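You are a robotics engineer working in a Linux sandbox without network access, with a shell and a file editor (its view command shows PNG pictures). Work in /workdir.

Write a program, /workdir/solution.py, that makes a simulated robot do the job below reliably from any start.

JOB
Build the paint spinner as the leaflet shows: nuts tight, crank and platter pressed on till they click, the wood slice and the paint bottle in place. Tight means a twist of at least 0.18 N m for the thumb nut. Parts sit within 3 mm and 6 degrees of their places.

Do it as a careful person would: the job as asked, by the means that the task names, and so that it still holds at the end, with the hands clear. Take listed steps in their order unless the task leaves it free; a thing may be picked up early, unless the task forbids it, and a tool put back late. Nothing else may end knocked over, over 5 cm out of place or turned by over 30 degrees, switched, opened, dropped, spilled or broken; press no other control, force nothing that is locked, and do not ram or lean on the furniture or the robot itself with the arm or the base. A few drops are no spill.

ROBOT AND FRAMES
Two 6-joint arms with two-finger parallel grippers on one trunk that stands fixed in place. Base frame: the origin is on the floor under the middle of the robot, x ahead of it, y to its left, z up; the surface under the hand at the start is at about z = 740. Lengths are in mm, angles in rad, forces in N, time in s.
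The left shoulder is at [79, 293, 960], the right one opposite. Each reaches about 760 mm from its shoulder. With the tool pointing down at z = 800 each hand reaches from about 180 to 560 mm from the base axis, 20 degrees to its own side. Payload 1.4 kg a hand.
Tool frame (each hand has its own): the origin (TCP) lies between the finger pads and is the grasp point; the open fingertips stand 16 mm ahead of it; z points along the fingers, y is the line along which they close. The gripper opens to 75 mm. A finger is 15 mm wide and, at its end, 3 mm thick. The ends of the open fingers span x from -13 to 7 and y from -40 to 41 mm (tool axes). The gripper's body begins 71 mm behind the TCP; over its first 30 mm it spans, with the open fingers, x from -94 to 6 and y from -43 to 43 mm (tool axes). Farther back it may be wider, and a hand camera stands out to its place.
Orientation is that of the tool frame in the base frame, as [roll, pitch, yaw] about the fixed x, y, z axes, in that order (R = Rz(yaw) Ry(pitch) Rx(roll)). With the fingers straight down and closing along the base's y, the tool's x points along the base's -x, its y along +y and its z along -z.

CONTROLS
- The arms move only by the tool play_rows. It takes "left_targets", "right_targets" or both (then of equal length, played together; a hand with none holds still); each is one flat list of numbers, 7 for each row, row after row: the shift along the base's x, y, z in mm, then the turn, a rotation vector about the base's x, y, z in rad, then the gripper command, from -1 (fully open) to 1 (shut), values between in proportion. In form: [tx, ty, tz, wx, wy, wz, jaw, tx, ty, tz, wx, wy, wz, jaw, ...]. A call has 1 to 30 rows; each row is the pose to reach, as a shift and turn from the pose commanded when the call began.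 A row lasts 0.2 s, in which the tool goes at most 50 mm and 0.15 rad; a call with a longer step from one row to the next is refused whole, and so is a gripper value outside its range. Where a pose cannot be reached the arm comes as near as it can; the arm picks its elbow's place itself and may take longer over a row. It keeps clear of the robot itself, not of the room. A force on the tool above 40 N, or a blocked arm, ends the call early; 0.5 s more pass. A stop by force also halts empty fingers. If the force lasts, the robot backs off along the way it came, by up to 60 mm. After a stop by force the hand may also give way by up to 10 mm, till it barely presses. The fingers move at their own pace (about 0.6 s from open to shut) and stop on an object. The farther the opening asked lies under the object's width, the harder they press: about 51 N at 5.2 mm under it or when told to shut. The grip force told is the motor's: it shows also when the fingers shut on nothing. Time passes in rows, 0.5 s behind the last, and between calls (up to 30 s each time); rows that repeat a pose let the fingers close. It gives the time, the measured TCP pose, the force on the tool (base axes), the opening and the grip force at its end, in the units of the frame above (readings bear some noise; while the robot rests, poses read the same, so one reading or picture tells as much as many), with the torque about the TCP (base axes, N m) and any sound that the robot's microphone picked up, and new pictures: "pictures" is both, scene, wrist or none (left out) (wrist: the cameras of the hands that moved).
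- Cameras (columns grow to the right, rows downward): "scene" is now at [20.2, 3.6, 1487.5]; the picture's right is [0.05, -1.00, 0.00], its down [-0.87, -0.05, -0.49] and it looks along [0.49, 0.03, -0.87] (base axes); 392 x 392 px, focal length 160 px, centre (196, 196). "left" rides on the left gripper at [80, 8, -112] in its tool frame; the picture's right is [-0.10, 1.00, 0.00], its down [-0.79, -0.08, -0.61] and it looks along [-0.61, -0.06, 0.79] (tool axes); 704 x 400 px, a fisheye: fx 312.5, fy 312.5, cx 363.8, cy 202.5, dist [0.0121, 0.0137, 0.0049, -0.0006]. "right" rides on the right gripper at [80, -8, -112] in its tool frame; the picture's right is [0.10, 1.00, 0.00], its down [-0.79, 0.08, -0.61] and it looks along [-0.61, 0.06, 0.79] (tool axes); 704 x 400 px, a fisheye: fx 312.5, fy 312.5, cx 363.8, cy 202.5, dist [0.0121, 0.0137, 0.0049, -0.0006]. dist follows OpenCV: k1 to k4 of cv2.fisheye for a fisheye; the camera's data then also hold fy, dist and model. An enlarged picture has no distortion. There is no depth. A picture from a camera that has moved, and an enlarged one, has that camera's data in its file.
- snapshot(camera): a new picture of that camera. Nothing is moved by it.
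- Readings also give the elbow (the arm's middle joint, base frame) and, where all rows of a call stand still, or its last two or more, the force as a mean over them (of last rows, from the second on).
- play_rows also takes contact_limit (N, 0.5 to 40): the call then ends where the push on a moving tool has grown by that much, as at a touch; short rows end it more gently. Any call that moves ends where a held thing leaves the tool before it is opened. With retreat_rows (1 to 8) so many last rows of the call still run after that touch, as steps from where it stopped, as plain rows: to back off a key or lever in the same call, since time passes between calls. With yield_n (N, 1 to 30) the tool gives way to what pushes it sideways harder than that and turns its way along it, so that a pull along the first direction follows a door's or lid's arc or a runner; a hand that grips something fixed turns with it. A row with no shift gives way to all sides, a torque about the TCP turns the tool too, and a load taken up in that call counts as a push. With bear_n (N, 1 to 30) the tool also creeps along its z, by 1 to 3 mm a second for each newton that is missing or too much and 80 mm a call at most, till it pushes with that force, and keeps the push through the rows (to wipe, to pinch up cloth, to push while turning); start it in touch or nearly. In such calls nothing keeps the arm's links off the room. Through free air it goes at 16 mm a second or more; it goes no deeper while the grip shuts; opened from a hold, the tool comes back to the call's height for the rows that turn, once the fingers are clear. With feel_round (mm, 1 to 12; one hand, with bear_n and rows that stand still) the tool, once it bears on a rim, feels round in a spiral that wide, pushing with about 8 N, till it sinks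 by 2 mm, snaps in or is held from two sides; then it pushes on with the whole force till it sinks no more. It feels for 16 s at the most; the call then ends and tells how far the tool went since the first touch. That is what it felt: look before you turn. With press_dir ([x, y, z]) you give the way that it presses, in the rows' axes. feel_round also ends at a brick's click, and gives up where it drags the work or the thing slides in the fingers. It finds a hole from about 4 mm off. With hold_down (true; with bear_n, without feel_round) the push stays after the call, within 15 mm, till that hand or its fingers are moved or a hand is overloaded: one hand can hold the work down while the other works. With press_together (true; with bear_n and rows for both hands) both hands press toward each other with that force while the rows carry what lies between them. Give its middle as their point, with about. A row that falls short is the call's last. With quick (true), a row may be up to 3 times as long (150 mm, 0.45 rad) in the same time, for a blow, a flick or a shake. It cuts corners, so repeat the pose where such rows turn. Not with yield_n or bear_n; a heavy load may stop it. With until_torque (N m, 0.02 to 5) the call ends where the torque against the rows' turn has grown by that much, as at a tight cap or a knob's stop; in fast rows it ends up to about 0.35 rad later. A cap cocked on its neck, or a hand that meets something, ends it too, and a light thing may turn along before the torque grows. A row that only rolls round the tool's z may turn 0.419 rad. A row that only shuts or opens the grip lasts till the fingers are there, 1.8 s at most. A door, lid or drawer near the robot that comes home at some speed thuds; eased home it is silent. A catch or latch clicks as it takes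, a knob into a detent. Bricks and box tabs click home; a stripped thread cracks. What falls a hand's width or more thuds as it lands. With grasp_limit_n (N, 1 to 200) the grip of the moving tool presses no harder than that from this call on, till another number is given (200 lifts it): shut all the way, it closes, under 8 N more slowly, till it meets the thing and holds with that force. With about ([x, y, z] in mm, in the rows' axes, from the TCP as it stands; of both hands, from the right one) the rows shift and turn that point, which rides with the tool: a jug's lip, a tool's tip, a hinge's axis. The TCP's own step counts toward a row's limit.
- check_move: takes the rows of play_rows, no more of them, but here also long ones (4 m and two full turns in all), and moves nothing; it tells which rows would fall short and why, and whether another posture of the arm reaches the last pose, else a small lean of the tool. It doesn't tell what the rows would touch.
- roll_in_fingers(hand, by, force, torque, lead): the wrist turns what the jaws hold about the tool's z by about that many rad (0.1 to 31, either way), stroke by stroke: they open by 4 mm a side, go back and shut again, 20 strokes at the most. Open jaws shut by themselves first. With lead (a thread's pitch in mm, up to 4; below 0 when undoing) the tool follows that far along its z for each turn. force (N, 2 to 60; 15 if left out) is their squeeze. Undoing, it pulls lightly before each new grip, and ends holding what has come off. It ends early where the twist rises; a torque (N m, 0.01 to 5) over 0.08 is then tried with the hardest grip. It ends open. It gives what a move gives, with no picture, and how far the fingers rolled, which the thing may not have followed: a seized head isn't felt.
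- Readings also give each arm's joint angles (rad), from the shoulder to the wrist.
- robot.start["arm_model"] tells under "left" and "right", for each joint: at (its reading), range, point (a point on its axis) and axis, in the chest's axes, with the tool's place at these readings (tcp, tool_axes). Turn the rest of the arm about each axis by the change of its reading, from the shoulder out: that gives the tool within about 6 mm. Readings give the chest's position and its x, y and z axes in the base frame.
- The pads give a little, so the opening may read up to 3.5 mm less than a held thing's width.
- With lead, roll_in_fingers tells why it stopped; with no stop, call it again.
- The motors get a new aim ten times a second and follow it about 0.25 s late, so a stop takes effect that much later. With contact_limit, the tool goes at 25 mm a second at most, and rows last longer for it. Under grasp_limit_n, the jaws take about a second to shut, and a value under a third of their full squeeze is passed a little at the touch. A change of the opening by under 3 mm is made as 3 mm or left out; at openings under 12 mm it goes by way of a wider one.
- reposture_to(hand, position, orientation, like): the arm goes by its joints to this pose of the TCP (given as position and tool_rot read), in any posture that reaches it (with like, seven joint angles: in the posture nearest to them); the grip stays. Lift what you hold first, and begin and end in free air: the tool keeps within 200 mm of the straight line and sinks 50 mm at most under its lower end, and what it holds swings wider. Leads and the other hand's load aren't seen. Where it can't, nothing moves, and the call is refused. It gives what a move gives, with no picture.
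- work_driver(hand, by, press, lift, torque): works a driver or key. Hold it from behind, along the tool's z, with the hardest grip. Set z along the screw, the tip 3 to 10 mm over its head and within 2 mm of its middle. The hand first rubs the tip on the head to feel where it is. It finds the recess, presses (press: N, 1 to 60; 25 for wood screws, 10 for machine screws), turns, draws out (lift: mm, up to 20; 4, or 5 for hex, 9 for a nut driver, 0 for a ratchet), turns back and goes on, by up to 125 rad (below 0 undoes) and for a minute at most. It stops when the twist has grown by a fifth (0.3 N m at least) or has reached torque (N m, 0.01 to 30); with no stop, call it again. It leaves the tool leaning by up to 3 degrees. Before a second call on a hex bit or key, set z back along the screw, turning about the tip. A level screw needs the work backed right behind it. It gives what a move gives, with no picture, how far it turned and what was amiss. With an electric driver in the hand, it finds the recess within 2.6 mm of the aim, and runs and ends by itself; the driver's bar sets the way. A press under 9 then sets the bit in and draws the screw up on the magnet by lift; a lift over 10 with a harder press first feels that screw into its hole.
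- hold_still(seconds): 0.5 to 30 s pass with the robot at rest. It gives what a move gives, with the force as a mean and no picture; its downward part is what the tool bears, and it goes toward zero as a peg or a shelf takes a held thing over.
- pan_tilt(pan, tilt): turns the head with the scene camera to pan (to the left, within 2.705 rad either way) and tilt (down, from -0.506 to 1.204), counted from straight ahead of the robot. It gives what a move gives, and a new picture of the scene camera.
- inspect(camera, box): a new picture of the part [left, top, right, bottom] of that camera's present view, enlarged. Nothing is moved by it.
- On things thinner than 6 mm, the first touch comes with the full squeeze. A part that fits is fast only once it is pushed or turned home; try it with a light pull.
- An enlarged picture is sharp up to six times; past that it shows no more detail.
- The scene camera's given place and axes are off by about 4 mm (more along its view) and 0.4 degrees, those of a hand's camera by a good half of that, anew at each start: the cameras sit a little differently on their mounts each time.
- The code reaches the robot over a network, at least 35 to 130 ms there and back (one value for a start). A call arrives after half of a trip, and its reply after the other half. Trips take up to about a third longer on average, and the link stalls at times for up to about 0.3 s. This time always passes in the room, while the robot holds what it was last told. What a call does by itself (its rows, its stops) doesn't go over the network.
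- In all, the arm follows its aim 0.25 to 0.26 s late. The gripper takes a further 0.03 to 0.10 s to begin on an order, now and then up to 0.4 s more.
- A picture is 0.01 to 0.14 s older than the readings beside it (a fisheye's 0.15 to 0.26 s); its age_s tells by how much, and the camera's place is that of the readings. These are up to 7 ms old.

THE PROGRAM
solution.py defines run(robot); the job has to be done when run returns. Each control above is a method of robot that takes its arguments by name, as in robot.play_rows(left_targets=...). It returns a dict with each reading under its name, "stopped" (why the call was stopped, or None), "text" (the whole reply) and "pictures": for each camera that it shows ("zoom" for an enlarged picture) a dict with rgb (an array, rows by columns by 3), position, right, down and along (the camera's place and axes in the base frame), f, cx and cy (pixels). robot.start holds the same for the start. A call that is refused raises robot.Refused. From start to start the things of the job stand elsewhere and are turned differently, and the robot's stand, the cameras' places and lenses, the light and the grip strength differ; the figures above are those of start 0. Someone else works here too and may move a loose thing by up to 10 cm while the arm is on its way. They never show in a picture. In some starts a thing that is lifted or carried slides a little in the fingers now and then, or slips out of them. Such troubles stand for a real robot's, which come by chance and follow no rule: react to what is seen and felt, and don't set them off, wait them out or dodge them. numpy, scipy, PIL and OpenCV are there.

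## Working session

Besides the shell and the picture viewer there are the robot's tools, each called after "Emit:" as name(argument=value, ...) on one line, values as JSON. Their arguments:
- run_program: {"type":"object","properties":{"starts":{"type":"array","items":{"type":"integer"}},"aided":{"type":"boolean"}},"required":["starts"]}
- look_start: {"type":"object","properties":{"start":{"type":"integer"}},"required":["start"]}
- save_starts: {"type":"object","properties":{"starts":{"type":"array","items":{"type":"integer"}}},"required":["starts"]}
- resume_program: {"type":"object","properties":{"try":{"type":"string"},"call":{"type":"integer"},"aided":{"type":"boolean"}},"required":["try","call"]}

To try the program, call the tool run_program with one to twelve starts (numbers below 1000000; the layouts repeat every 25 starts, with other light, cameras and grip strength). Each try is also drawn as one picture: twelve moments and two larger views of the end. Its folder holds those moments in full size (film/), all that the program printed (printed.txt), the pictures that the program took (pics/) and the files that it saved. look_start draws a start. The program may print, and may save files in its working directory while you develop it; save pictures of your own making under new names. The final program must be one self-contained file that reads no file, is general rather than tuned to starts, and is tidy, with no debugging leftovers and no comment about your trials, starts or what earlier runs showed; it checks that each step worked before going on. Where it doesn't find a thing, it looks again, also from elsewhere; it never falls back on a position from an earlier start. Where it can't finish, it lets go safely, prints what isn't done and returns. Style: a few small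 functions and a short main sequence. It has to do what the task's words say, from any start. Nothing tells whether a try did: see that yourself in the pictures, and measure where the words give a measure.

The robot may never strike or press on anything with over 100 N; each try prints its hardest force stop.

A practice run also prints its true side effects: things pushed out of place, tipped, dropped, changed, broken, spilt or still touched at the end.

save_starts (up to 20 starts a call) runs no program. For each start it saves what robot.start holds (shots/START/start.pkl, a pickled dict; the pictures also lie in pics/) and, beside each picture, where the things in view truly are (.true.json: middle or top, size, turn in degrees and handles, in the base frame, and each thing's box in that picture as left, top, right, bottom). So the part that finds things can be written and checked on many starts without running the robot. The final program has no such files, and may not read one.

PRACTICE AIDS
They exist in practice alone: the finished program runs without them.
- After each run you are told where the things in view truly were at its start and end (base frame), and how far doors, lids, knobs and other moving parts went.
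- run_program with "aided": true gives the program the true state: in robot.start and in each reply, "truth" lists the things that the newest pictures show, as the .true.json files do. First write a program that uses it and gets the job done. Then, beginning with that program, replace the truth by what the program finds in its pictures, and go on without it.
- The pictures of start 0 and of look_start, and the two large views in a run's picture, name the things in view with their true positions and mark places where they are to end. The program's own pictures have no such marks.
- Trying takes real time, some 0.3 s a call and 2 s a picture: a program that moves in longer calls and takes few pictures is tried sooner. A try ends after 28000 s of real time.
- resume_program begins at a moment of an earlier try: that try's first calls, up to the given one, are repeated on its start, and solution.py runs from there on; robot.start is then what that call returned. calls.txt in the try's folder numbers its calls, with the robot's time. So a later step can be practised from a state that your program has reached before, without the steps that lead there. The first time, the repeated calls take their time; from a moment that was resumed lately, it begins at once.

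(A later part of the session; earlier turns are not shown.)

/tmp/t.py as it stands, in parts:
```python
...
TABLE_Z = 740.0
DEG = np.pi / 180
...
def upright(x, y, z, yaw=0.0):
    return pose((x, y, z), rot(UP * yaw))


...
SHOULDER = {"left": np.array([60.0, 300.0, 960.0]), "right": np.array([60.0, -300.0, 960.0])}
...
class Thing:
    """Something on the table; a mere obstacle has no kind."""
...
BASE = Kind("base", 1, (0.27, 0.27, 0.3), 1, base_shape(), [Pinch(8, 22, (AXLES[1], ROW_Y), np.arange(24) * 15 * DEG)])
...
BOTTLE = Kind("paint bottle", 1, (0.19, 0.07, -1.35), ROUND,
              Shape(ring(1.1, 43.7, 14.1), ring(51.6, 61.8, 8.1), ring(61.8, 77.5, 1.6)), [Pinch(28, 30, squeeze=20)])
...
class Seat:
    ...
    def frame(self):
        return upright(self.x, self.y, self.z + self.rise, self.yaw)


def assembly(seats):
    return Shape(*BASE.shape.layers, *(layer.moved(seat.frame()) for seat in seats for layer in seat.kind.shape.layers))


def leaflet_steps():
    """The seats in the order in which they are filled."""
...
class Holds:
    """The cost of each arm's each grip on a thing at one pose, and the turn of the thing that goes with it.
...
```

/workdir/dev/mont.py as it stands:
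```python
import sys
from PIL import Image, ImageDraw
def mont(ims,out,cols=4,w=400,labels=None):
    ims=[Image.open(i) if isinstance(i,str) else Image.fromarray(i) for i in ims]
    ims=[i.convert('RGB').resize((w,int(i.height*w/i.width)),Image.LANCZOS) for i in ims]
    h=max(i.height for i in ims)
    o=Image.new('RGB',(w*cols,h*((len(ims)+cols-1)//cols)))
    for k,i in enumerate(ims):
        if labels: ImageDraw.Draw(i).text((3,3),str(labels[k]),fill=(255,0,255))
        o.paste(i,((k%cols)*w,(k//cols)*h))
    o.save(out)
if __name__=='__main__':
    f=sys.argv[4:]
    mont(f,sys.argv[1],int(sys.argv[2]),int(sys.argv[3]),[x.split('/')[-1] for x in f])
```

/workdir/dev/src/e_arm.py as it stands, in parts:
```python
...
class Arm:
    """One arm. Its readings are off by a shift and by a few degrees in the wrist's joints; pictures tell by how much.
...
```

Emit:
run_program(starts=[224,225,226,227,228,229,230,231,232,233,234,235])

```text
start 224: the program ran to its end; ended at 1825 s after 1081 calls; force stops 0; side effects: none; picture: runs/034_start224/film.png
truly, at the start (base frame, mm): spinner base middle [489.0, -13.0, 770.0], turned -92.0 degrees; thick washer middle [383.0, 239.0, 744.0], turned -44.0 degrees; large gear middle [491.0, 207.0, 759.0], turned -47.0 degrees; thick washer middle [256.0, -46.0, 744.0], turned 152.0 degrees; medium gear middle [461.0, 367.0, 750.0], turned 51.0 degrees; thick washer middle [382.0, 288.0, 744.0], turned 87.0 degrees; small gear middle [627.0, 64.0, 759.0], turned -11.0 degrees; spacer sleeve middle [678.0, 392.0, 751.0], turned 175.0 degrees; spacer sleeve middle [680.0, 223.0, 751.0], turned -103.0 degrees; gear cover middle [337.0, -16.0, 746.0], turned -98.0 degrees; splash guard middle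 [320.0, -227.0, 757.0], turned 0.0 degrees; bare wood slice middle [665.0, -459.0, 748.0], turned 18.0 degrees; paint dropper bottle middle [427.0, -395.0, 779.0], turned -5.0 degrees; thumb nut middle [528.0, -349.0, 746.0], turned -5.0 degrees; thumb nut middle [263.0, -376.0, 746.0], turned -151.0 degrees; crank middle [613.0, -152.0, 759.0], turned 35.0 degrees
truly, at the end (base frame, mm): spinner base middle [411.0, -18.0, 770.0], turned -95.0 degrees; large gear middle [421.0, 41.0, 785.0], turned -154.0 degrees; medium gear middle [415.0, -25.0, 776.0], turned -19.0 degrees; small gear middle [412.0, -67.0, 785.0], turned -55.0 degrees; spacer sleeve middle [405.0, -140.0, 769.0], turned -174.0 degrees; gear cover middle [416.0, -19.0, 786.0], turned -95.0 degrees; splash guard middle [412.0, -66.0, 805.0], turned -5.0 degrees; bare wood slice middle [411.0, -66.0, 818.0], turned 73.0 degrees; paint dropper bottle middle [360.0, -126.0, 785.0], turned 34.0 degrees; thumb nut middle [427.0, 103.0, 794.0], turned 8.0 degrees; thumb nut middle [406.0, -140.0, 794.0], turned -50.0 degrees; crank middle [421.0, 30.0, 814.0], turned -95.0 degrees; platter middle [412.0, -67.0, 805.0], turned 90.0 degrees
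Setback: the fingers do not get round the thumb nut
The paint spinner is built.

start 225: the program ran to its end; ended at 1677 s after 963 calls; force stops 0; side effects: none; picture: runs/034_start225/film.png
truly, at the start (base frame, mm): spinner base middle [520.0, 37.0, 770.0], turned 61.0 degrees; thick washer middle [249.0, 21.0, 744.0], turned 109.0 degrees; large gear middle [464.0, 450.0, 759.0], turned -47.0 degrees; thick washer middle [631.0, 250.0, 744.0], turned -103.0 degrees; medium gear middle [490.0, 245.0, 750.0], turned -15.0 degrees; thick washer middle [662.0, 420.0, 744.0], turned 92.0 degrees; small gear middle [319.0, 221.0, 759.0], turned -11.0 degrees; spacer sleeve middle [245.0, 187.0, 751.0], turned 36.0 degrees; spacer sleeve middle [390.0, 352.0, 751.0], turned -115.0 degrees; gear cover middle [327.0, 42.0, 746.0], turned -97.0 degrees; splash guard middle [458.0, -355.0, 757.0], turned -13.0 degrees; bare wood slice middle [469.0, -168.0, 748.0], turned -17.0 degrees; paint dropper bottle middle [379.0, -237.0, 779.0], turned 15.0 degrees; thumb nut middle [310.0, -211.0, 746.0], turned -124.0 degrees; thumb nut middle [278.0, -296.0, 746.0], turned 29.0 degrees; crank middle [555.0, -209.0, 759.0], turned 112.0 degrees
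truly, at the end (base frame, mm): spinner base middle [435.0, 42.0, 770.0], turned 78.0 degrees; large gear middle [418.0, -16.0, 785.0], turned 152.0 degrees; gear cover middle [430.0, 42.0, 786.0], turned 77.0 degrees; splash guard middle [442.0, 90.0, 805.0], turned 63.0 degrees; bare wood slice middle [441.0, 90.0, 818.0], turned 13.0 degrees; paint dropper bottle middle [502.0, 142.0, 785.0], turned 145.0 degrees; thumb nut middle [456.0, 162.0, 794.0], turned -89.0 degrees; crank middle [420.0, -5.0, 814.0], turned 79.0 degrees; platter middle [441.0, 90.0, 805.0], turned 108.0 degrees
Setback: the fingers do not get round the washer
The paint spinner is built.

start 226: the program ran to its end; ended at 575 s after 381 calls; force stops 0; side effects: none; picture: runs/034_start226/film.png
truly, at the start (base frame, mm): spinner base middle [470.0, 40.0, 770.0], turned -90.0 degrees; thick washer middle [581.0, 229.0, 744.0], turned 62.0 degrees; large gear middle [536.0, 327.0, 759.0], turned -133.0 degrees; thick washer middle [277.0, 42.0, 744.0], turned 75.0 degrees; medium gear middle [422.0, 333.0, 750.0], turned -171.0 degrees; thick washer middle [279.0, 236.0, 744.0], turned -171.0 degrees; small gear middle [267.0, 107.0, 759.0], turned -79.0 degrees; spacer sleeve middle [343.0, 278.0, 751.0], turned 26.0 degrees; spacer sleeve middle [626.0, 78.0, 751.0], turned 5.0 degrees; gear cover middle [363.0, 70.0, 746.0], turned 90.0 degrees; splash guard middle [535.0, -233.0, 757.0], turned -59.0 degrees; bare wood slice middle [326.0, -120.0, 748.0], turned 169.0 degrees; paint dropper bottle middle [412.0, -372.0, 779.0], turned 141.0 degrees; thumb nut middle [284.0, -251.0, 746.0], turned -150.0 degrees; thumb nut middle [497.0, -452.0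, 746.0], turned 84.0 degrees; crank middle [278.0, -437.0, 759.0], turned 95.0 degrees
truly, at the end (base frame, mm): spinner base middle [383.0, 82.0, 770.0], turned -90.0 degrees; thick washer middle [389.0, 34.0, 762.0], turned 22.0 degrees; large gear middle [442.0, 216.0, 777.0], turned 180.0 degrees; thick washer middle [388.0, 76.0, 762.0], turned 91.0 degrees; medium gear middle [422.0, 333.0, 750.0], turned -171.0 degrees; thick washer middle [388.0, 142.0, 762.0], turned 159.0 degrees; small gear middle [267.0, 107.0, 759.0], turned -79.0 degrees; spacer sleeve middle [343.0, 278.0, 751.0], turned 26.0 degrees; spacer sleeve middle [626.0, 78.0, 751.0], turned 5.0 degrees; gear cover middle [404.0, 452.0, 746.0], turned -52.0 degrees; splash guard middle [535.0, -233.0, 757.0], turned -59.0 degrees; bare wood slice middle [326.0, -120.0, 748.0], turned 169.0 degrees; paint dropper bottle middle [412.0, -372.0, 779.0], turned 141.0 degrees; thumb nut middle [284.0, -251.0, 746.0], turned -150.0 degrees; thumb nut middle [497.0, -452.0, 746.0], turned 84.0 degrees; crank middle [278.0, -437.0, 759.0], turned 95.0 degrees
Setback: stopped in row 14 (left hand): the held thing left the tool; the commanded pose is now the measured one
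Setback: the large gear is not where it was
Setback: the large gear is not where it was
Setback: the large gear is not where it was
Setback: the large gear is not where it was
Setback: the large gear is not where it was
Setback: the large gear is not where it was
Setback: the large gear is not where it was
Setback: the large gear is not where it was
Not finished: the large gear is not where it was. Not fitted: large gear, medium gear, small gear, sleeve, sleeve, cover, thumb nut, thumb nut, crank, splash guard, platter, wood slice, paint bottle.

start 227: the program ran to its end; ended at 1601 s after 972 calls; force stops 0; side effects: none; picture: runs/034_start227/film.png
truly, at the start (base frame, mm): spinner base middle [496.0, 71.0, 770.0], turned -95.0 degrees; thick washer middle [297.0, 183.0, 744.0], turned 76.0 degrees; large gear middle [514.0, 357.0, 759.0], turned -27.0 degrees; thick washer middle [336.0, 525.0, 744.0], turned -70.0 degrees; medium gear middle [395.0, 319.0, 750.0], turned 24.0 degrees; thick washer middle [342.0, 409.0, 744.0], turned -120.0 degrees; small gear middle [543.0, 501.0, 759.0], turned 90.0 degrees; spacer sleeve middle [604.0, 171.0, 751.0], turned 49.0 degrees; spacer sleeve middle [632.0, 374.0, 751.0], turned -107.0 degrees; gear cover middle [365.0, 111.0, 746.0], turned -96.0 degrees; splash guard middle [603.0, -203.0, 757.0], turned 99.0 degrees; bare wood slice middle [373.0, -246.0, 748.0], turned 162.0 degrees; paint dropper bottle middle [483.0, -193.0, 779.0], turned -174.0 degrees; thumb nut middle [334.0, -69.0, 746.0], turned -32.0 degrees; thumb nut middle [472.0, -145.0, 746.0], turned -64.0 degrees; crank middle [614.0, -357.0, 759.0], turned 84.0 degrees
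truly, at the end (base frame, mm): spinner base middle [392.0, 134.0, 770.0], turned -95.0 degrees; large gear middle [403.0, 194.0, 785.0], turned -20.0 degrees; medium gear middle [397.0, 128.0, 776.0], turned -43.0 degrees; spacer sleeve middle [386.0, 13.0, 769.0], turned -160.0 degrees; gear cover middle [397.0, 133.0, 786.0], turned -95.0 degrees; splash guard middle [393.0, 84.0, 805.0], turned 140.0 degrees; bare wood slice middle [393.0, 85.0, 818.0], turned -141.0 degrees; paint dropper bottle middle [340.0, 27.0, 785.0], turned -157.0 degrees; thumb nut middle [408.0, 255.0, 794.0], turned -10.0 degrees; thumb nut middle [386.0, 13.0, 794.0], turned -53.0 degrees; crank middle [402.0, 183.0, 814.0], turned -95.0 degrees; platter middle [393.0, 86.0, 805.0], turned 4.0 degrees
The paint spinner is built.

start 228: the program ran to its end; ended at 1606 s after 966 calls; force stops 0; side effects: none; picture: runs/034_start228/film.png
truly, at the start (base frame, mm): spinner base middle [628.0, -23.0, 770.0], turned -97.0 degrees; thick washer middle [501.0, 168.0, 744.0], turned 1.0 degrees; large gear middle [675.0, 269.0, 759.0], turned 83.0 degrees; thick washer middle [562.0, 393.0, 744.0], turned -118.0 degrees; medium gear middle [565.0, 172.0, 750.0], turned -82.0 degrees; thick washer middle [715.0, 352.0, 744.0], turned -38.0 degrees; small gear middle [535.0, 295.0, 759.0], turned 107.0 degrees; spacer sleeve middle [409.0, 246.0, 751.0], turned -54.0 degrees; spacer sleeve middle [669.0, 192.0, 751.0], turned 147.0 degrees; gear cover middle [441.0, -17.0, 746.0], turned 111.0 degrees; splash guard middle [657.0, -272.0, 757.0], turned 143.0 degrees; bare wood slice middle [542.0, -501.0, 748.0], turned -3.0 degrees; paint dropper bottle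 middle [443.0, -307.0, 779.0], turned 138.0 degrees; thumb nut middle [588.0, -403.0, 746.0], turned -134.0 degrees; thumb nut middle [603.0, -516.0, 746.0], turned 173.0 degrees; crank middle [448.0, -405.0, 759.0], turned -62.0 degrees
truly, at the end (base frame, mm): spinner base middle [413.0, -26.0, 770.0], turned -90.0 degrees; large gear middle [418.0, 34.0, 785.0], turned 48.0 degrees; medium gear middle [418.0, -32.0, 776.0], turned -117.0 degrees; small gear middle [418.0, -74.0, 785.0], turned 52.0 degrees; spacer sleeve middle [418.0, -147.0, 769.0], turned 102.0 degrees; gear cover middle [417.0, -26.0, 786.0], turned -90.0 degrees; splash guard middle [418.0, -75.0, 805.0], turned 148.0 degrees; bare wood slice middle [418.0, -73.0, 818.0], turned -48.0 degrees; paint dropper bottle middle [371.0, -139.0, 785.0], turned -173.0 degrees; thumb nut middle [418.0, 96.0, 794.0], turned -104.0 degrees; thumb nut middle [419.0, -148.0, 794.0], turned -137.0 degrees; crank middle [418.0, 23.0, 814.0], turned -90.0 degrees; platter middle [418.0, -74.0, 805.0], turned -161.0 degrees
Setback: the cover is not where it was
The paint spinner is built.

start 229: the program ran to its end; ended at 1693 s after 1013 calls; force stops 0; side effects: none; picture: runs/034_start229/film.png
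truly, at the start (base frame, mm): spinner base middle [505.0, -15.0, 770.0], turned -94.0 degrees; thick washer middle [438.0, 371.0, 744.0], turned 143.0 degrees; large gear middle [604.0, 290.0, 759.0], turned 82.0 degrees; thick washer middle [547.0, 440.0, 744.0], turned 110.0 degrees; medium gear middle [669.0, -8.0, 750.0], turned 152.0 degrees; thick washer middle [305.0, 80.0, 744.0], turned 132.0 degrees; small gear middle [318.0, 339.0, 759.0], turned -68.0 degrees; spacer sleeve middle [460.0, 287.0, 751.0], turned 118.0 degrees; spacer sleeve middle [516.0, 340.0, 751.0], turned -45.0 degrees; gear cover middle [377.0, 13.0, 746.0], turned -88.0 degrees; splash guard middle [633.0, -368.0, 757.0], turned -86.0 degrees; bare wood slice middle [648.0, -152.0, 748.0], turned 130.0 degrees; paint dropper bottle middle [456.0, -296.0, 779.0], turned -104.0 degrees; thumb nut middle [484.0, -437.0, 746.0], turned 101.0 degrees; thumb nut middle [417.0, -421.0, 746.0], turned -124.0 degrees; crank middle [344.0, -215.0, 759.0], turned 67.0 degrees
truly, at the end (base frame, mm): spinner base middle [408.0, -21.0, 770.0], turned -96.0 degrees; large gear middle [420.0, 38.0, 785.0], turned 54.0 degrees; medium gear middle [412.0, -28.0, 776.0], turned -147.0 degrees; small gear middle [408.0, -70.0, 785.0], turned -129.0 degrees; spacer sleeve middle [400.0, -143.0, 769.0], turned -92.0 degrees; gear cover middle [413.0, -21.0, 786.0], turned -96.0 degrees; splash guard middle [408.0, -69.0, 805.0], turned -135.0 degrees; bare wood slice middle [409.0, -69.0, 818.0], turned 157.0 degrees; paint dropper bottle middle [354.0, -127.0, 785.0], turned -70.0 degrees; thumb nut middle [426.0, 100.0, 794.0], turned 131.0 degrees; thumb nut middle [400.0, -143.0, 794.0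], turned -114.0 degrees; crank middle [419.0, 27.0, 814.0], turned -96.0 degrees; platter middle [408.0, -70.0, 805.0], turned -53.0 degrees
Setback: the washer is not where it was
The paint spinner is built.

start 230: the program ran to its end; ended at 3068 s after 2020 calls; force stops 0; side effects: none; picture: runs/034_start230/film.png
truly, at the start (base frame, mm): spinner base middle [507.0, 73.0, 770.0], turned -93.0 degrees; thick washer middle [501.0, 282.0, 744.0], turned -132.0 degrees; large gear middle [380.0, 405.0, 759.0], turned -92.0 degrees; thick washer middle [455.0, 446.0, 744.0], turned 167.0 degrees; medium gear middle [313.0, 281.0, 750.0], turned -119.0 degrees; thick washer middle [299.0, 416.0, 744.0], turned 94.0 degrees; small gear middle [398.0, 294.0, 759.0], turned 37.0 degrees; spacer sleeve middle [606.0, 339.0, 751.0], turned 179.0 degrees; spacer sleeve middle [211.0, 307.0, 751.0], turned -121.0 degrees; gear cover middle [383.0, 84.0, 746.0], turned -92.0 degrees; splash guard middle [467.0, -167.0, 757.0], turned -88.0 degrees; bare wood slice middle [332.0, -147.0, 748.0], turned -127.0 degrees; paint dropper bottle middle [508.0, -346.0, 779.0], turned -83.0 degrees; thumb nut middle [225.0, -117.0, 746.0], turned 172.0 degrees; thumb nut middle [249.0, -229.0, 746.0], turned -98.0 degrees; crank middle [233.0, -172.0, 759.0], turned -4.0 degrees
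truly, at the end (base frame, mm): spinner base middle [391.0, 116.0, 770.0], turned -123.0 degrees; large gear middle [428.0, 163.0, 785.0], turned -123.0 degrees; medium gear middle [392.0, 108.0, 776.0], turned -150.0 degrees; gear cover middle [395.0, 113.0, 786.0], turned -123.0 degrees; splash guard middle [369.0, 72.0, 805.0], turned -130.0 degrees; bare wood slice middle [369.0, 73.0, 818.0], turned 6.0 degrees; paint dropper bottle middle [379.0, -295.0, 779.0], turned 37.0 degrees; thumb nut middle [462.0, 216.0, 794.0], turned 38.0 degrees; thumb nut middle [329.0, 11.0, 794.0], turned -141.0 degrees; crank middle [422.0, 154.0, 814.0], turned -123.0 degrees; platter middle [369.0, 72.0, 805.0], turned -31.0 degrees
Setback: the thumb nut does not sit well
Setback: the paint bottle does not come within reach of its seat
Setback: the paint bottle does not come within reach of its seat
Setback: the paint bottle does not come within reach of its seat
Setback: the paint bottle does not come within reach of its seat
Setback: the paint bottle does not come within reach of its seat
Setback: the paint bottle does not come within reach of its seat
Setback: the paint bottle does not come within reach of its seat
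Setback: the paint bottle does not come within reach of its seat
Setback: the paint bottle does not come within reach of its seat
Not finished: the paint bottle does not come within reach of its seat. Not fitted: paint bottle.

start 231: the program ran to its end; ended at 1759 s after 1047 calls; force stops 0; side effects: none; picture: runs/034_start231/film.png
truly, at the start (base frame, mm): spinner base middle [519.0, 122.0, 770.0], turned -101.0 degrees; thick washer middle [337.0, 445.0, 744.0], turned -79.0 degrees; large gear middle [702.0, 288.0, 759.0], turned -173.0 degrees; thick washer middle [286.0, 34.0, 744.0], turned 4.0 degrees; medium gear middle [416.0, 441.0, 750.0], turned 118.0 degrees; thick washer middle [338.0, 190.0, 744.0], turned 136.0 degrees; small gear middle [576.0, 366.0, 759.0], turned -25.0 degrees; spacer sleeve middle [270.0, 285.0, 751.0], turned 122.0 degrees; spacer sleeve middle [356.0, 302.0, 751.0], turned -59.0 degrees; gear cover middle [360.0, -26.0, 746.0], turned 94.0 degrees; splash guard middle [523.0, -155.0, 757.0], turned -90.0 degrees; bare wood slice middle [627.0, -353.0, 748.0], turned 60.0 degrees; paint dropper bottle middle [457.0, -403.0, 779.0], turned 66.0 degrees; thumb nut middle [478.0, -246.0, 746.0], turned 89.0 degrees; thumb nut middle [427.0, -212.0, 746.0], turned 166.0 degrees; crank middle [360.0, -334.0, 759.0], turned -54.0 degrees
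truly, at the end (base frame, mm): spinner base middle [412.0, 87.0, 770.0], turned -102.0 degrees; large gear middle [430.0, 145.0, 785.0], turned 168.0 degrees; medium gear middle [416.0, 80.0, 776.0], turned 26.0 degrees; thick washer middle [406.0, 39.0, 762.0], turned 112.0 degrees; spacer sleeve middle [391.0, -33.0, 769.0], turned 123.0 degrees; gear cover middle [416.0, 87.0, 786.0], turned -102.0 degrees; splash guard middle [406.0, 41.0, 805.0], turned -101.0 degrees; bare wood slice middle [408.0, 40.0, 818.0], turned 101.0 degrees; paint dropper bottle middle [347.0, -13.0, 785.0], turned 100.0 degrees; thumb nut middle [391.0, -33.0, 794.0], turned 127.0 degrees; thumb nut middle [443.0, 205.0, 794.0], turned -119.0 degrees; crank middle [427.0, 134.0, 814.0], turned -102.0 degrees; platter middle [407.0, 39.0, 805.0], turned 119.0 degrees
Setback: the thumb nut is not where it was
The paint spinner is built.

start 232: the program ran to its end; ended at 1704 s after 976 calls; force stops 0; side effects: none; picture: runs/034_start232/film.png
truly, at the start (base frame, mm): spinner base middle [474.0, 8.0, 770.0], turned -76.0 degrees; thick washer middle [254.0, 52.0, 744.0], turned 110.0 degrees; large gear middle [491.0, 233.0, 759.0], turned -90.0 degrees; thick washer middle [473.0, 347.0, 744.0], turned -177.0 degrees; medium gear middle [592.0, 284.0, 750.0], turned 84.0 degrees; thick washer middle [554.0, 403.0, 744.0], turned 91.0 degrees; small gear middle [287.0, 361.0, 759.0], turned -81.0 degrees; spacer sleeve middle [647.0, 77.0, 751.0], turned 173.0 degrees; spacer sleeve middle [491.0, 476.0, 751.0], turned -113.0 degrees; gear cover middle [321.0, -28.0, 746.0], turned -89.0 degrees; splash guard middle [561.0, -228.0, 757.0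], turned -93.0 degrees; bare wood slice middle [628.0, -79.0, 748.0], turned 85.0 degrees; paint dropper bottle middle [411.0, -315.0, 779.0], turned 161.0 degrees; thumb nut middle [403.0, -252.0, 746.0], turned -170.0 degrees; thumb nut middle [325.0, -270.0, 746.0], turned -9.0 degrees; crank middle [423.0, -458.0, 759.0], turned -2.0 degrees
truly, at the end (base frame, mm): spinner base middle [429.0, -6.0, 770.0], turned -90.0 degrees; large gear middle [434.0, 54.0, 785.0], turned 165.0 degrees; medium gear middle [434.0, -12.0, 776.0], turned 39.0 degrees; thick washer middle [435.0, -54.0, 762.0], turned 42.0 degrees; small gear middle [435.0, -54.0, 785.0], turned 161.0 degrees; spacer sleeve middle [435.0, -127.0, 769.0], turned 152.0 degrees; gear cover middle [434.0, -7.0, 786.0], turned -90.0 degrees; splash guard middle [435.0, -55.0, 805.0], turned -82.0 degrees; bare wood slice middle [435.0, -53.0, 818.0], turned 84.0 degrees; paint dropper bottle middle [388.0, -118.0, 785.0], turned -155.0 degrees; thumb nut middle [435.0, -128.0, 794.0], turned -140.0 degrees; thumb nut middle [433.0, 116.0, 794.0], turned -21.0 degrees; crank middle [434.0, 43.0, 814.0], turned -91.0 degrees; platter middle [435.0, -54.0, 805.0], turned -19.0 degrees
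The paint spinner is built.

start 233: the program ran to its end; ended at 1744 s after 1063 calls; force stops 0; side effects: none; picture: runs/034_start233/film.png
truly, at the start (base frame, mm): spinner base middle [548.0, 104.0, 770.0], turned -96.0 degrees; thick washer middle [438.0, 303.0, 744.0], turned -58.0 degrees; large gear middle [464.0, 483.0, 759.0], turned 179.0 degrees; thick washer middle [360.0, 125.0, 744.0], turned 177.0 degrees; medium gear middle [601.0, 315.0, 750.0], turned -123.0 degrees; thick washer middle [740.0, 469.0, 744.0], turned 122.0 degrees; small gear middle [728.0, 125.0, 759.0], turned 55.0 degrees; spacer sleeve middle [675.0, 254.0, 751.0], turned -133.0 degrees; spacer sleeve middle [481.0, 294.0, 751.0], turned -103.0 degrees; gear cover middle [425.0, 90.0, 746.0], turned -90.0 degrees; splash guard middle [615.0, -197.0, 757.0], turned -81.0 degrees; bare wood slice middle [404.0, -209.0, 748.0], turned 145.0 degrees; paint dropper bottle middle [514.0, -409.0, 779.0], turned -98.0 degrees; thumb nut middle [482.0, -202.0, 746.0], turned 120.0 degrees; thumb nut middle [480.0, -331.0, 746.0], turned 138.0 degrees; crank middle [437.0, -105.0, 759.0], turned 170.0 degrees
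truly, at the end (base frame, mm): spinner base middle [440.0, 69.0, 770.0], turned -107.0 degrees; large gear middle [462.0, 125.0, 785.0], turned 101.0 degrees; medium gear middle [443.0, 62.0, 776.0], turned -127.0 degrees; spacer sleeve middle [407.0, -48.0, 769.0], turned 180.0 degrees; gear cover middle [444.0, 67.0, 786.0], turned -107.0 degrees; splash guard middle [430.0, 21.0, 805.0], turned -63.0 degrees; bare wood slice middle [429.0, 21.0, 818.0], turned -70.0 degrees; paint dropper bottle middle [366.0, -24.0, 785.0], turned -68.0 degrees; thumb nut middle [481.0, 184.0, 794.0], turned -124.0 degrees; thumb nut middle [408.0, -48.0, 794.0], turned 174.0 degrees; crank middle [459.0, 115.0, 814.0], turned -109.0 degrees; platter middle [430.0, 21.0, 805.0], turned 132.0 degrees
The paint spinner is built.

start 234: the program ran to its end; ended at 620 s after 464 calls; force stops 0; side effects: none; picture: runs/034_start234/film.png
truly, at the start (base frame, mm): spinner base middle [485.0, -93.0, 770.0], turned -97.0 degrees; thick washer middle [325.0, -208.0, 744.0], turned -136.0 degrees; large gear middle [519.0, 408.0, 759.0], turned -148.0 degrees; thick washer middle [403.0, 292.0, 744.0], turned 111.0 degrees; medium gear middle [311.0, 267.0, 750.0], turned -97.0 degrees; thick washer middle [549.0, 140.0, 744.0], turned 50.0 degrees; small gear middle [589.0, 208.0, 759.0], turned -152.0 degrees; spacer sleeve middle [660.0, 57.0, 751.0], turned -26.0 degrees; spacer sleeve middle [377.0, 158.0, 751.0], turned 167.0 degrees; gear cover middle [318.0, -10.0, 746.0], turned -97.0 degrees; splash guard middle [518.0, -391.0, 757.0], turned -116.0 degrees; bare wood slice middle [289.0, -525.0, 748.0], turned -116.0 degrees; paint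 dropper bottle middle [638.0, -351.0, 779.0], turned 88.0 degrees; thumb nut middle [480.0, -285.0, 746.0], turned 82.0 degrees; thumb nut middle [350.0, -290.0, 746.0], turned 58.0 degrees; crank middle [324.0, -360.0, 759.0], turned 85.0 degrees
truly, at the end (base frame, mm): spinner base middle [416.0, -39.0, 770.0], turned -97.0 degrees; large gear middle [429.0, 20.0, 785.0], turned 173.0 degrees; medium gear middle [421.0, -46.0, 776.0], turned 133.0 degrees; small gear middle [416.0, -88.0, 785.0], turned 156.0 degrees; spacer sleeve middle [406.0, -160.0, 769.0], turned -91.0 degrees; gear cover middle [318.0, -10.0, 746.0], turned -97.0 degrees; splash guard middle [518.0, -391.0, 757.0], turned -116.0 degrees; bare wood slice middle [289.0, -525.0, 748.0], turned -116.0 degrees; paint dropper bottle middle [638.0, -351.0, 779.0], turned 88.0 degrees; thumb nut middle [480.0, -285.0, 746.0], turned 82.0 degrees; thumb nut middle [350.0, -290.0, 746.0], turned 58.0 degrees; crank middle [324.0, -360.0, 759.0], turned 85.0 degrees; platter middle [563.0, -548.0, 750.0], turned 41.0 degrees
Setback: no arm can take the cover there
Setback: no arm can take the cover there
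Setback: no arm can take the cover there
Setback: no arm can take the cover there
Setback: no arm can take the cover there
Setback: no arm can take the cover there
Setback: no arm can take the cover there
Setback: no arm can take the cover there
Setback: no arm can take the cover there
Not finished: no arm can take the cover there. Not fitted: cover, thumb nut, thumb nut, crank, splash guard, platter, wood slice, paint bottle.

start 235: the program ran to its end; ended at 1847 s after 1125 calls; force stops 1, the hardest at 40 N; side effects: none; picture: runs/034_start235/film.png
truly, at the start (base frame, mm): spinner base middle [470.0, -10.0, 770.0], turned -90.0 degrees; thick washer middle [344.0, -69.0, 744.0], turned 178.0 degrees; large gear middle [442.0, 384.0, 759.0], turned 168.0 degrees; thick washer middle [592.0, -7.0, 744.0], turned 163.0 degrees; medium gear middle [355.0, 224.0, 750.0], turned -168.0 degrees; thick washer middle [573.0, 421.0, 744.0], turned -165.0 degrees; small gear middle [257.0, 176.0, 759.0], turned 117.0 degrees; spacer sleeve middle [605.0, 174.0, 751.0], turned 93.0 degrees; spacer sleeve middle [341.0, 105.0, 751.0], turned 68.0 degrees; gear cover middle [284.0, -31.0, 746.0], turned -89.0 degrees; splash guard middle [677.0, -363.0, 757.0], turned 84.0 degrees; bare wood slice middle [350.0, -152.0, 748.0], turned 173.0 degrees; paint dropper bottle middle [567.0, -194.0, 779.0], turned 119.0 degrees; thumb nut middle [582.0, -333.0, 746.0], turned -132.0 degrees; thumb nut middle [419.0, -213.0, 746.0], turned -10.0 degrees; crank middle [479.0, -261.0, 759.0], turned -109.0 degrees
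truly, at the end (base frame, mm): spinner base middle [404.0, -32.0, 770.0], turned -95.0 degrees; large gear middle [415.0, 27.0, 785.0], turned 18.0 degrees; medium gear middle [409.0, -39.0, 776.0], turned 44.0 degrees; small gear middle [405.0, -80.0, 785.0], turned -148.0 degrees; spacer sleeve middle [399.0, -153.0, 769.0], turned 37.0 degrees; gear cover middle [410.0, -32.0, 786.0], turned -95.0 degrees; splash guard middle [407.0, -80.0, 805.0], turned 92.0 degrees; bare wood slice middle [405.0, -81.0, 818.0], turned -173.0 degrees; paint dropper bottle middle [353.0, -140.0, 785.0], turned 138.0 degrees; thumb nut middle [420.0, 89.0, 794.0], turned -111.0 degrees; thumb nut middle [399.0, -154.0, 794.0], turned -28.0 degrees; crank middle [414.0, 16.0, 814.0], turned -95.0 degrees; platter middle [405.0, -80.0, 805.0], turned -2.0 degrees
Setback: stopped in row 1 (left hand): the force on the tool passed its limit at 40 N (the readings are from after the stop); the commanded pose is now the measured one
Setback: the base is not where it was
The paint spinner is built.
```

```bash
cd /workdir; ls runs/034_start226 runs/034_start226/pics | head -20; ls runs/034_start226/pics | wc -l; sed -n 1,5p runs/034_start226/calls.txt | cut -c1-200; grep -n "pan_tilt" runs/034_start226/calls.txt | cut -c1-100; cp solution.py dev/solution_034.py; cp -r dev/src dev/src_034
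```

```text
runs/034_start226:
calls.txt
film
film.png
pics
printed.txt
solution.py

runs/034_start226/pics:
000_left.json
000_left.png
000_right.json
000_right.png
000_scene.json
000_scene.png
004_scene.json
004_scene.png
005_zoom.json
005_zoom.png
006_zoom.json
414
1 4.4 s play_rows
2 8.1 s play_rows
3 9.2 s pan_tilt
4 9.3 s inspect
5 9.3 s inspect
3:3 9.2 s pan_tilt
74:74 126.5 s pan_tilt
206:206 297.0 s pan_tilt
228:228 331.4 s pan_tilt
250:250 366.5 s pan_tilt
272:272 401.2 s pan_tilt
294:294 436.0 s pan_tilt
316:316 470.5 s pan_tilt
338:338 505.6 s pan_tilt
360:360 540.5 s pan_tilt
```

View /workdir/runs/034_start226/film.png

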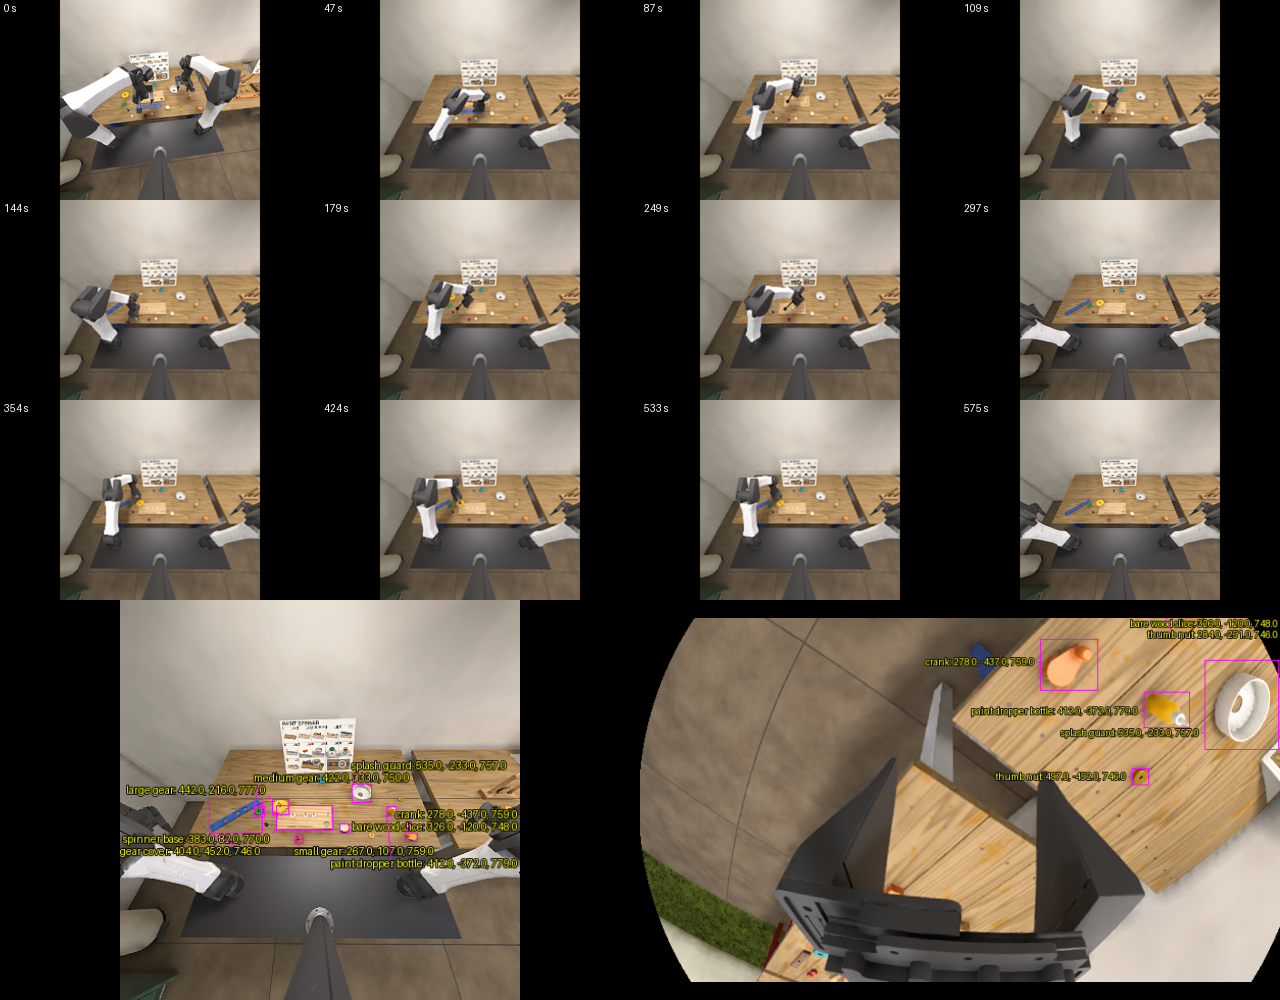

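View /workdir/runs/034_start230/film.png

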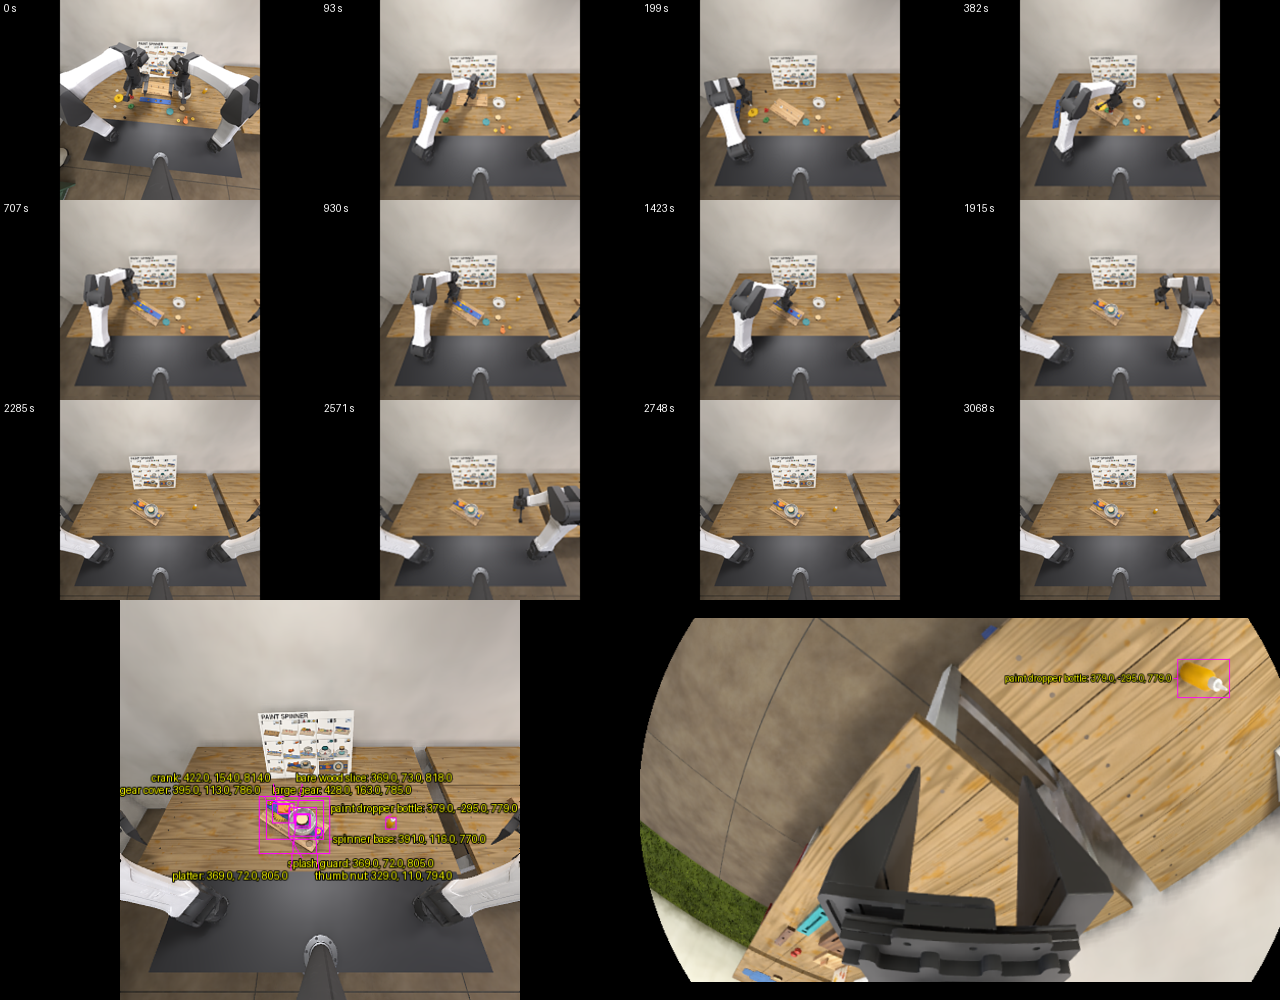

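View /workdir/runs/034_start234/film.png

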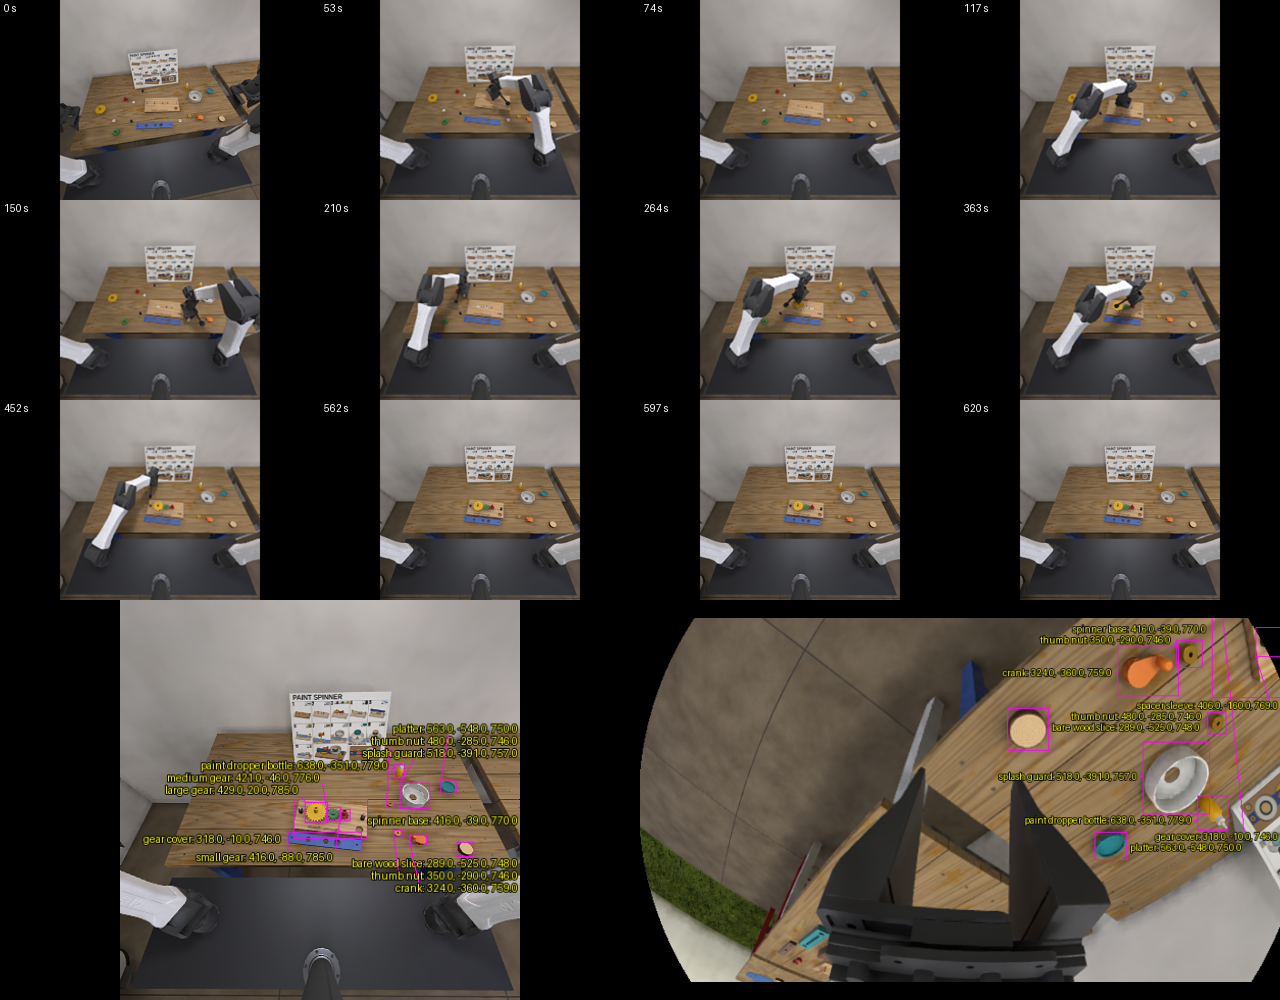

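```bash
cd /workdir; cat > dev/pl.py <<'E'
exec(open('dev/lib.py').read())
from types import SimpleNamespace as NS
def arms_with(rng=None):
    out=[]
    for side in SHOULDER:
        a=Arm.__new__(Arm); a.side=side; a.sign=np.sign(SHOULDER[side][1]); a.slip=np.zeros(3); a.twist=np.zeros(6); a.misses=Counter()
        if rng is not None: a.slip=rng.normal(0,6,3); a.twist[3:]=rng.normal(0,2.5*DEG,3)
        out.append(a)
    return out
def seat_costs(arms,site,spare=1.0):
    steps=leaflet_steps(); out=[]
    for n,s in enumerate(steps):
        out.append(Holds(arms,s.kind,site@s.frame(),[Thing(BASE,site,assembly(steps[:n]))],s.entry+15,0.25,spare).costs.min())
    return np.array(out)
E
cat > /tmp/a.py <<'E'
exec(open('dev/pl.py').read())
site=upright(391,116,TABLE_Z,-123*DEG); A=arms_with()
print([s.kind.name[:6] for s in leaflet_steps()])
t=time.time()
for sp in (1,.5,.2): print(sp,seat_costs(A,site,sp))
print(time.time()-t)
steps=leaflet_steps(); s=steps[-1]; print('well',(site@s.frame())[:3,3])
shape=assembly(steps[:-1])
print('free',Holds(A,BOTTLE,site@s.frame(),[],27,0.25).costs)
print('built',Holds(A,BOTTLE,site@s.frame(),[Thing(BASE,site,shape)],27,0.25).costs)
t=time.time()
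for yaw in (-150,-135,-120,-105,-90,-75,-60,90,70,110):
    print('yaw',yaw)
    for x in (370,390,410,440):
        row=[]
        for y in range(-150,201,50):
            st=upright(x,y,TABLE_Z,yaw*DEG)
            row.append(Holds(A,BOTTLE,st@s.frame(),[Thing(BASE,st,shape)],27,0.25,1.0).costs.min())
        print('  ',x,np.round(row,1))
print(time.time()-t)
E
timeout 300 python /tmp/a.py
```

```text
['washer', 'washer', 'washer', 'large ', 'medium', 'small ', 'sleeve', 'sleeve', 'cover', 'thumb ', 'thumb ', 'crank', 'splash', 'platte', 'wood s', 'paint ']
1 [0.75 0.75 0.75 0.5  0.77 0.54 0.88 0.57 0.99 0.4  0.4  0.79 0.47 1.27 0.75  inf]
0.5 [0.75 0.75 0.75 0.5  0.77 0.54 0.88 0.57 0.99 0.4  0.4  0.79 0.47 1.27 0.75 3.26]
0.2 [0.75 0.75 0.75 0.5  0.77 0.54 0.88 0.57 0.99 0.4  0.4  0.79 0.47 1.27 0.75 3.26]
10.70080852508545
well [293.94  45.49 746.  ]
free [[ 5.51  2.8   1.1   0.4   0.89  2.35  4.79  7.07  9.02 11.35 13.18 15.11 16.44 17.81 19.22 20.67]
 [ 5.75  3.13  1.41  0.4   0.89  2.35  4.79  7.07  9.   11.33 13.17 15.09 16.42 17.79 19.2  20.65]]
built [[inf inf inf inf inf inf inf inf inf inf inf inf inf inf inf inf]
 [inf inf inf inf inf inf inf inf inf inf inf inf inf inf inf inf]]
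yaw -150
   370 [inf inf inf inf inf inf inf inf]
   390 [inf inf inf inf inf inf inf inf]
   410 [ 3.9  3.1  3.   3.   2.9  2.9  5.3 15.1]
   440 [2.3 2.2 2.1 2.  2.  2.  4.6 5.4]
yaw -135
   370 [inf inf inf inf inf inf inf inf]
   390 [inf inf inf inf inf inf inf inf]
   410 [4.2 4.1 4.  3.9 3.1 3.1 3.2 inf]
   440 [5.5 4.1 4.  2.3 2.2 2.2 2.9 5.4]
yaw -120
   370 [inf inf inf inf inf inf inf inf]
   390 [inf inf inf inf inf inf inf inf]
   410 [20.1 20.1  6.5  4.2  4.1  4.1  4.   6.2]
   440 [5.4 5.5 5.5 4.4 4.2 4.1 4.2 5.5]
yaw -105
   370 [20.4 20.2  6.   2.2  2.2  2.2  4.1  4.2]
   390 [6.9 6.8 5.4 2.5 2.2 2.3 2.6 4.2]
   410 [5.4 5.4 5.4 3.  2.3 2.6 4.2 4.2]
   440 [5.4 5.4 5.4 4.3 2.6 4.2 4.2 4.3]
yaw -90
   370 [5.5 5.4 5.4 3.2 2.  2.  2.1 2.2]
   390 [5.5 5.4 5.4 4.1 2.  2.1 2.2 2.2]
   410 [5.5 5.4 5.4 5.2 2.1 2.1 2.2 2.3]
   440 [5.5 5.4 5.4 5.4 2.6 2.2 2.2 2.6]
yaw -75
   370 [5.6 5.5 5.5 5.4 2.3 1.9 1.9 2. ]
   390 [5.6 5.5 5.5 5.4 2.6 1.9 1.9 2. ]
   410 [5.6 5.5 5.5 5.5 3.2 2.  2.  2. ]
   440 [5.6 5.5 5.5 5.5 5.4 2.8 2.  2.1]
yaw -60
   370 [4.2 4.3 5.6 5.5 4.2 1.9 1.8 1.8]
   390 [4.2 4.3 5.6 5.5 5.5 2.5 1.8 1.9]
   410 [4.2 4.3 5.6 5.5 5.5 3.2 1.9 1.9]
   440 [4.2 4.3 5.6 5.5 5.5 5.  2.4 1.9]
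yaw 90
   370 [2.1 1.9 1.6 1.6 1.5 1.5 1.4 1.4]
   390 [2.5 2.5 1.6 1.6 1.5 1.5 1.4 1.4]
   410 [2.7 3.7 2.2 1.6 1.5 1.5 1.4 1.4]
   440 [ 4.4 20.7  3.8  2.5  1.8  1.5  1.4  1.4]
yaw 70
   370 [2.5 3.3 2.8 1.8 1.4 1.4 1.4 1.4]
   390 [2.8 4.7 3.5 2.7 1.8 1.4 1.4 1.4]
   410 [3.8 inf 4.9 3.1 2.6 2.1 1.7 1.6]
   440 [inf inf inf 5.2 3.5 2.8 2.6 2.5]
yaw 110
   370 [1.4 1.9 1.8 1.8 1.7 1.6 1.5 1.5]
   390 [1.5 1.9 1.8 1.7 1.7 1.6 1.5 1.5]
   410 [2.3 1.9 1.8 1.7 1.7 1.6 1.6 1.5]
   440 [2.6 2.3 1.8 1.7 1.7 1.6 1.6 1.5]
175.0365869998932
```

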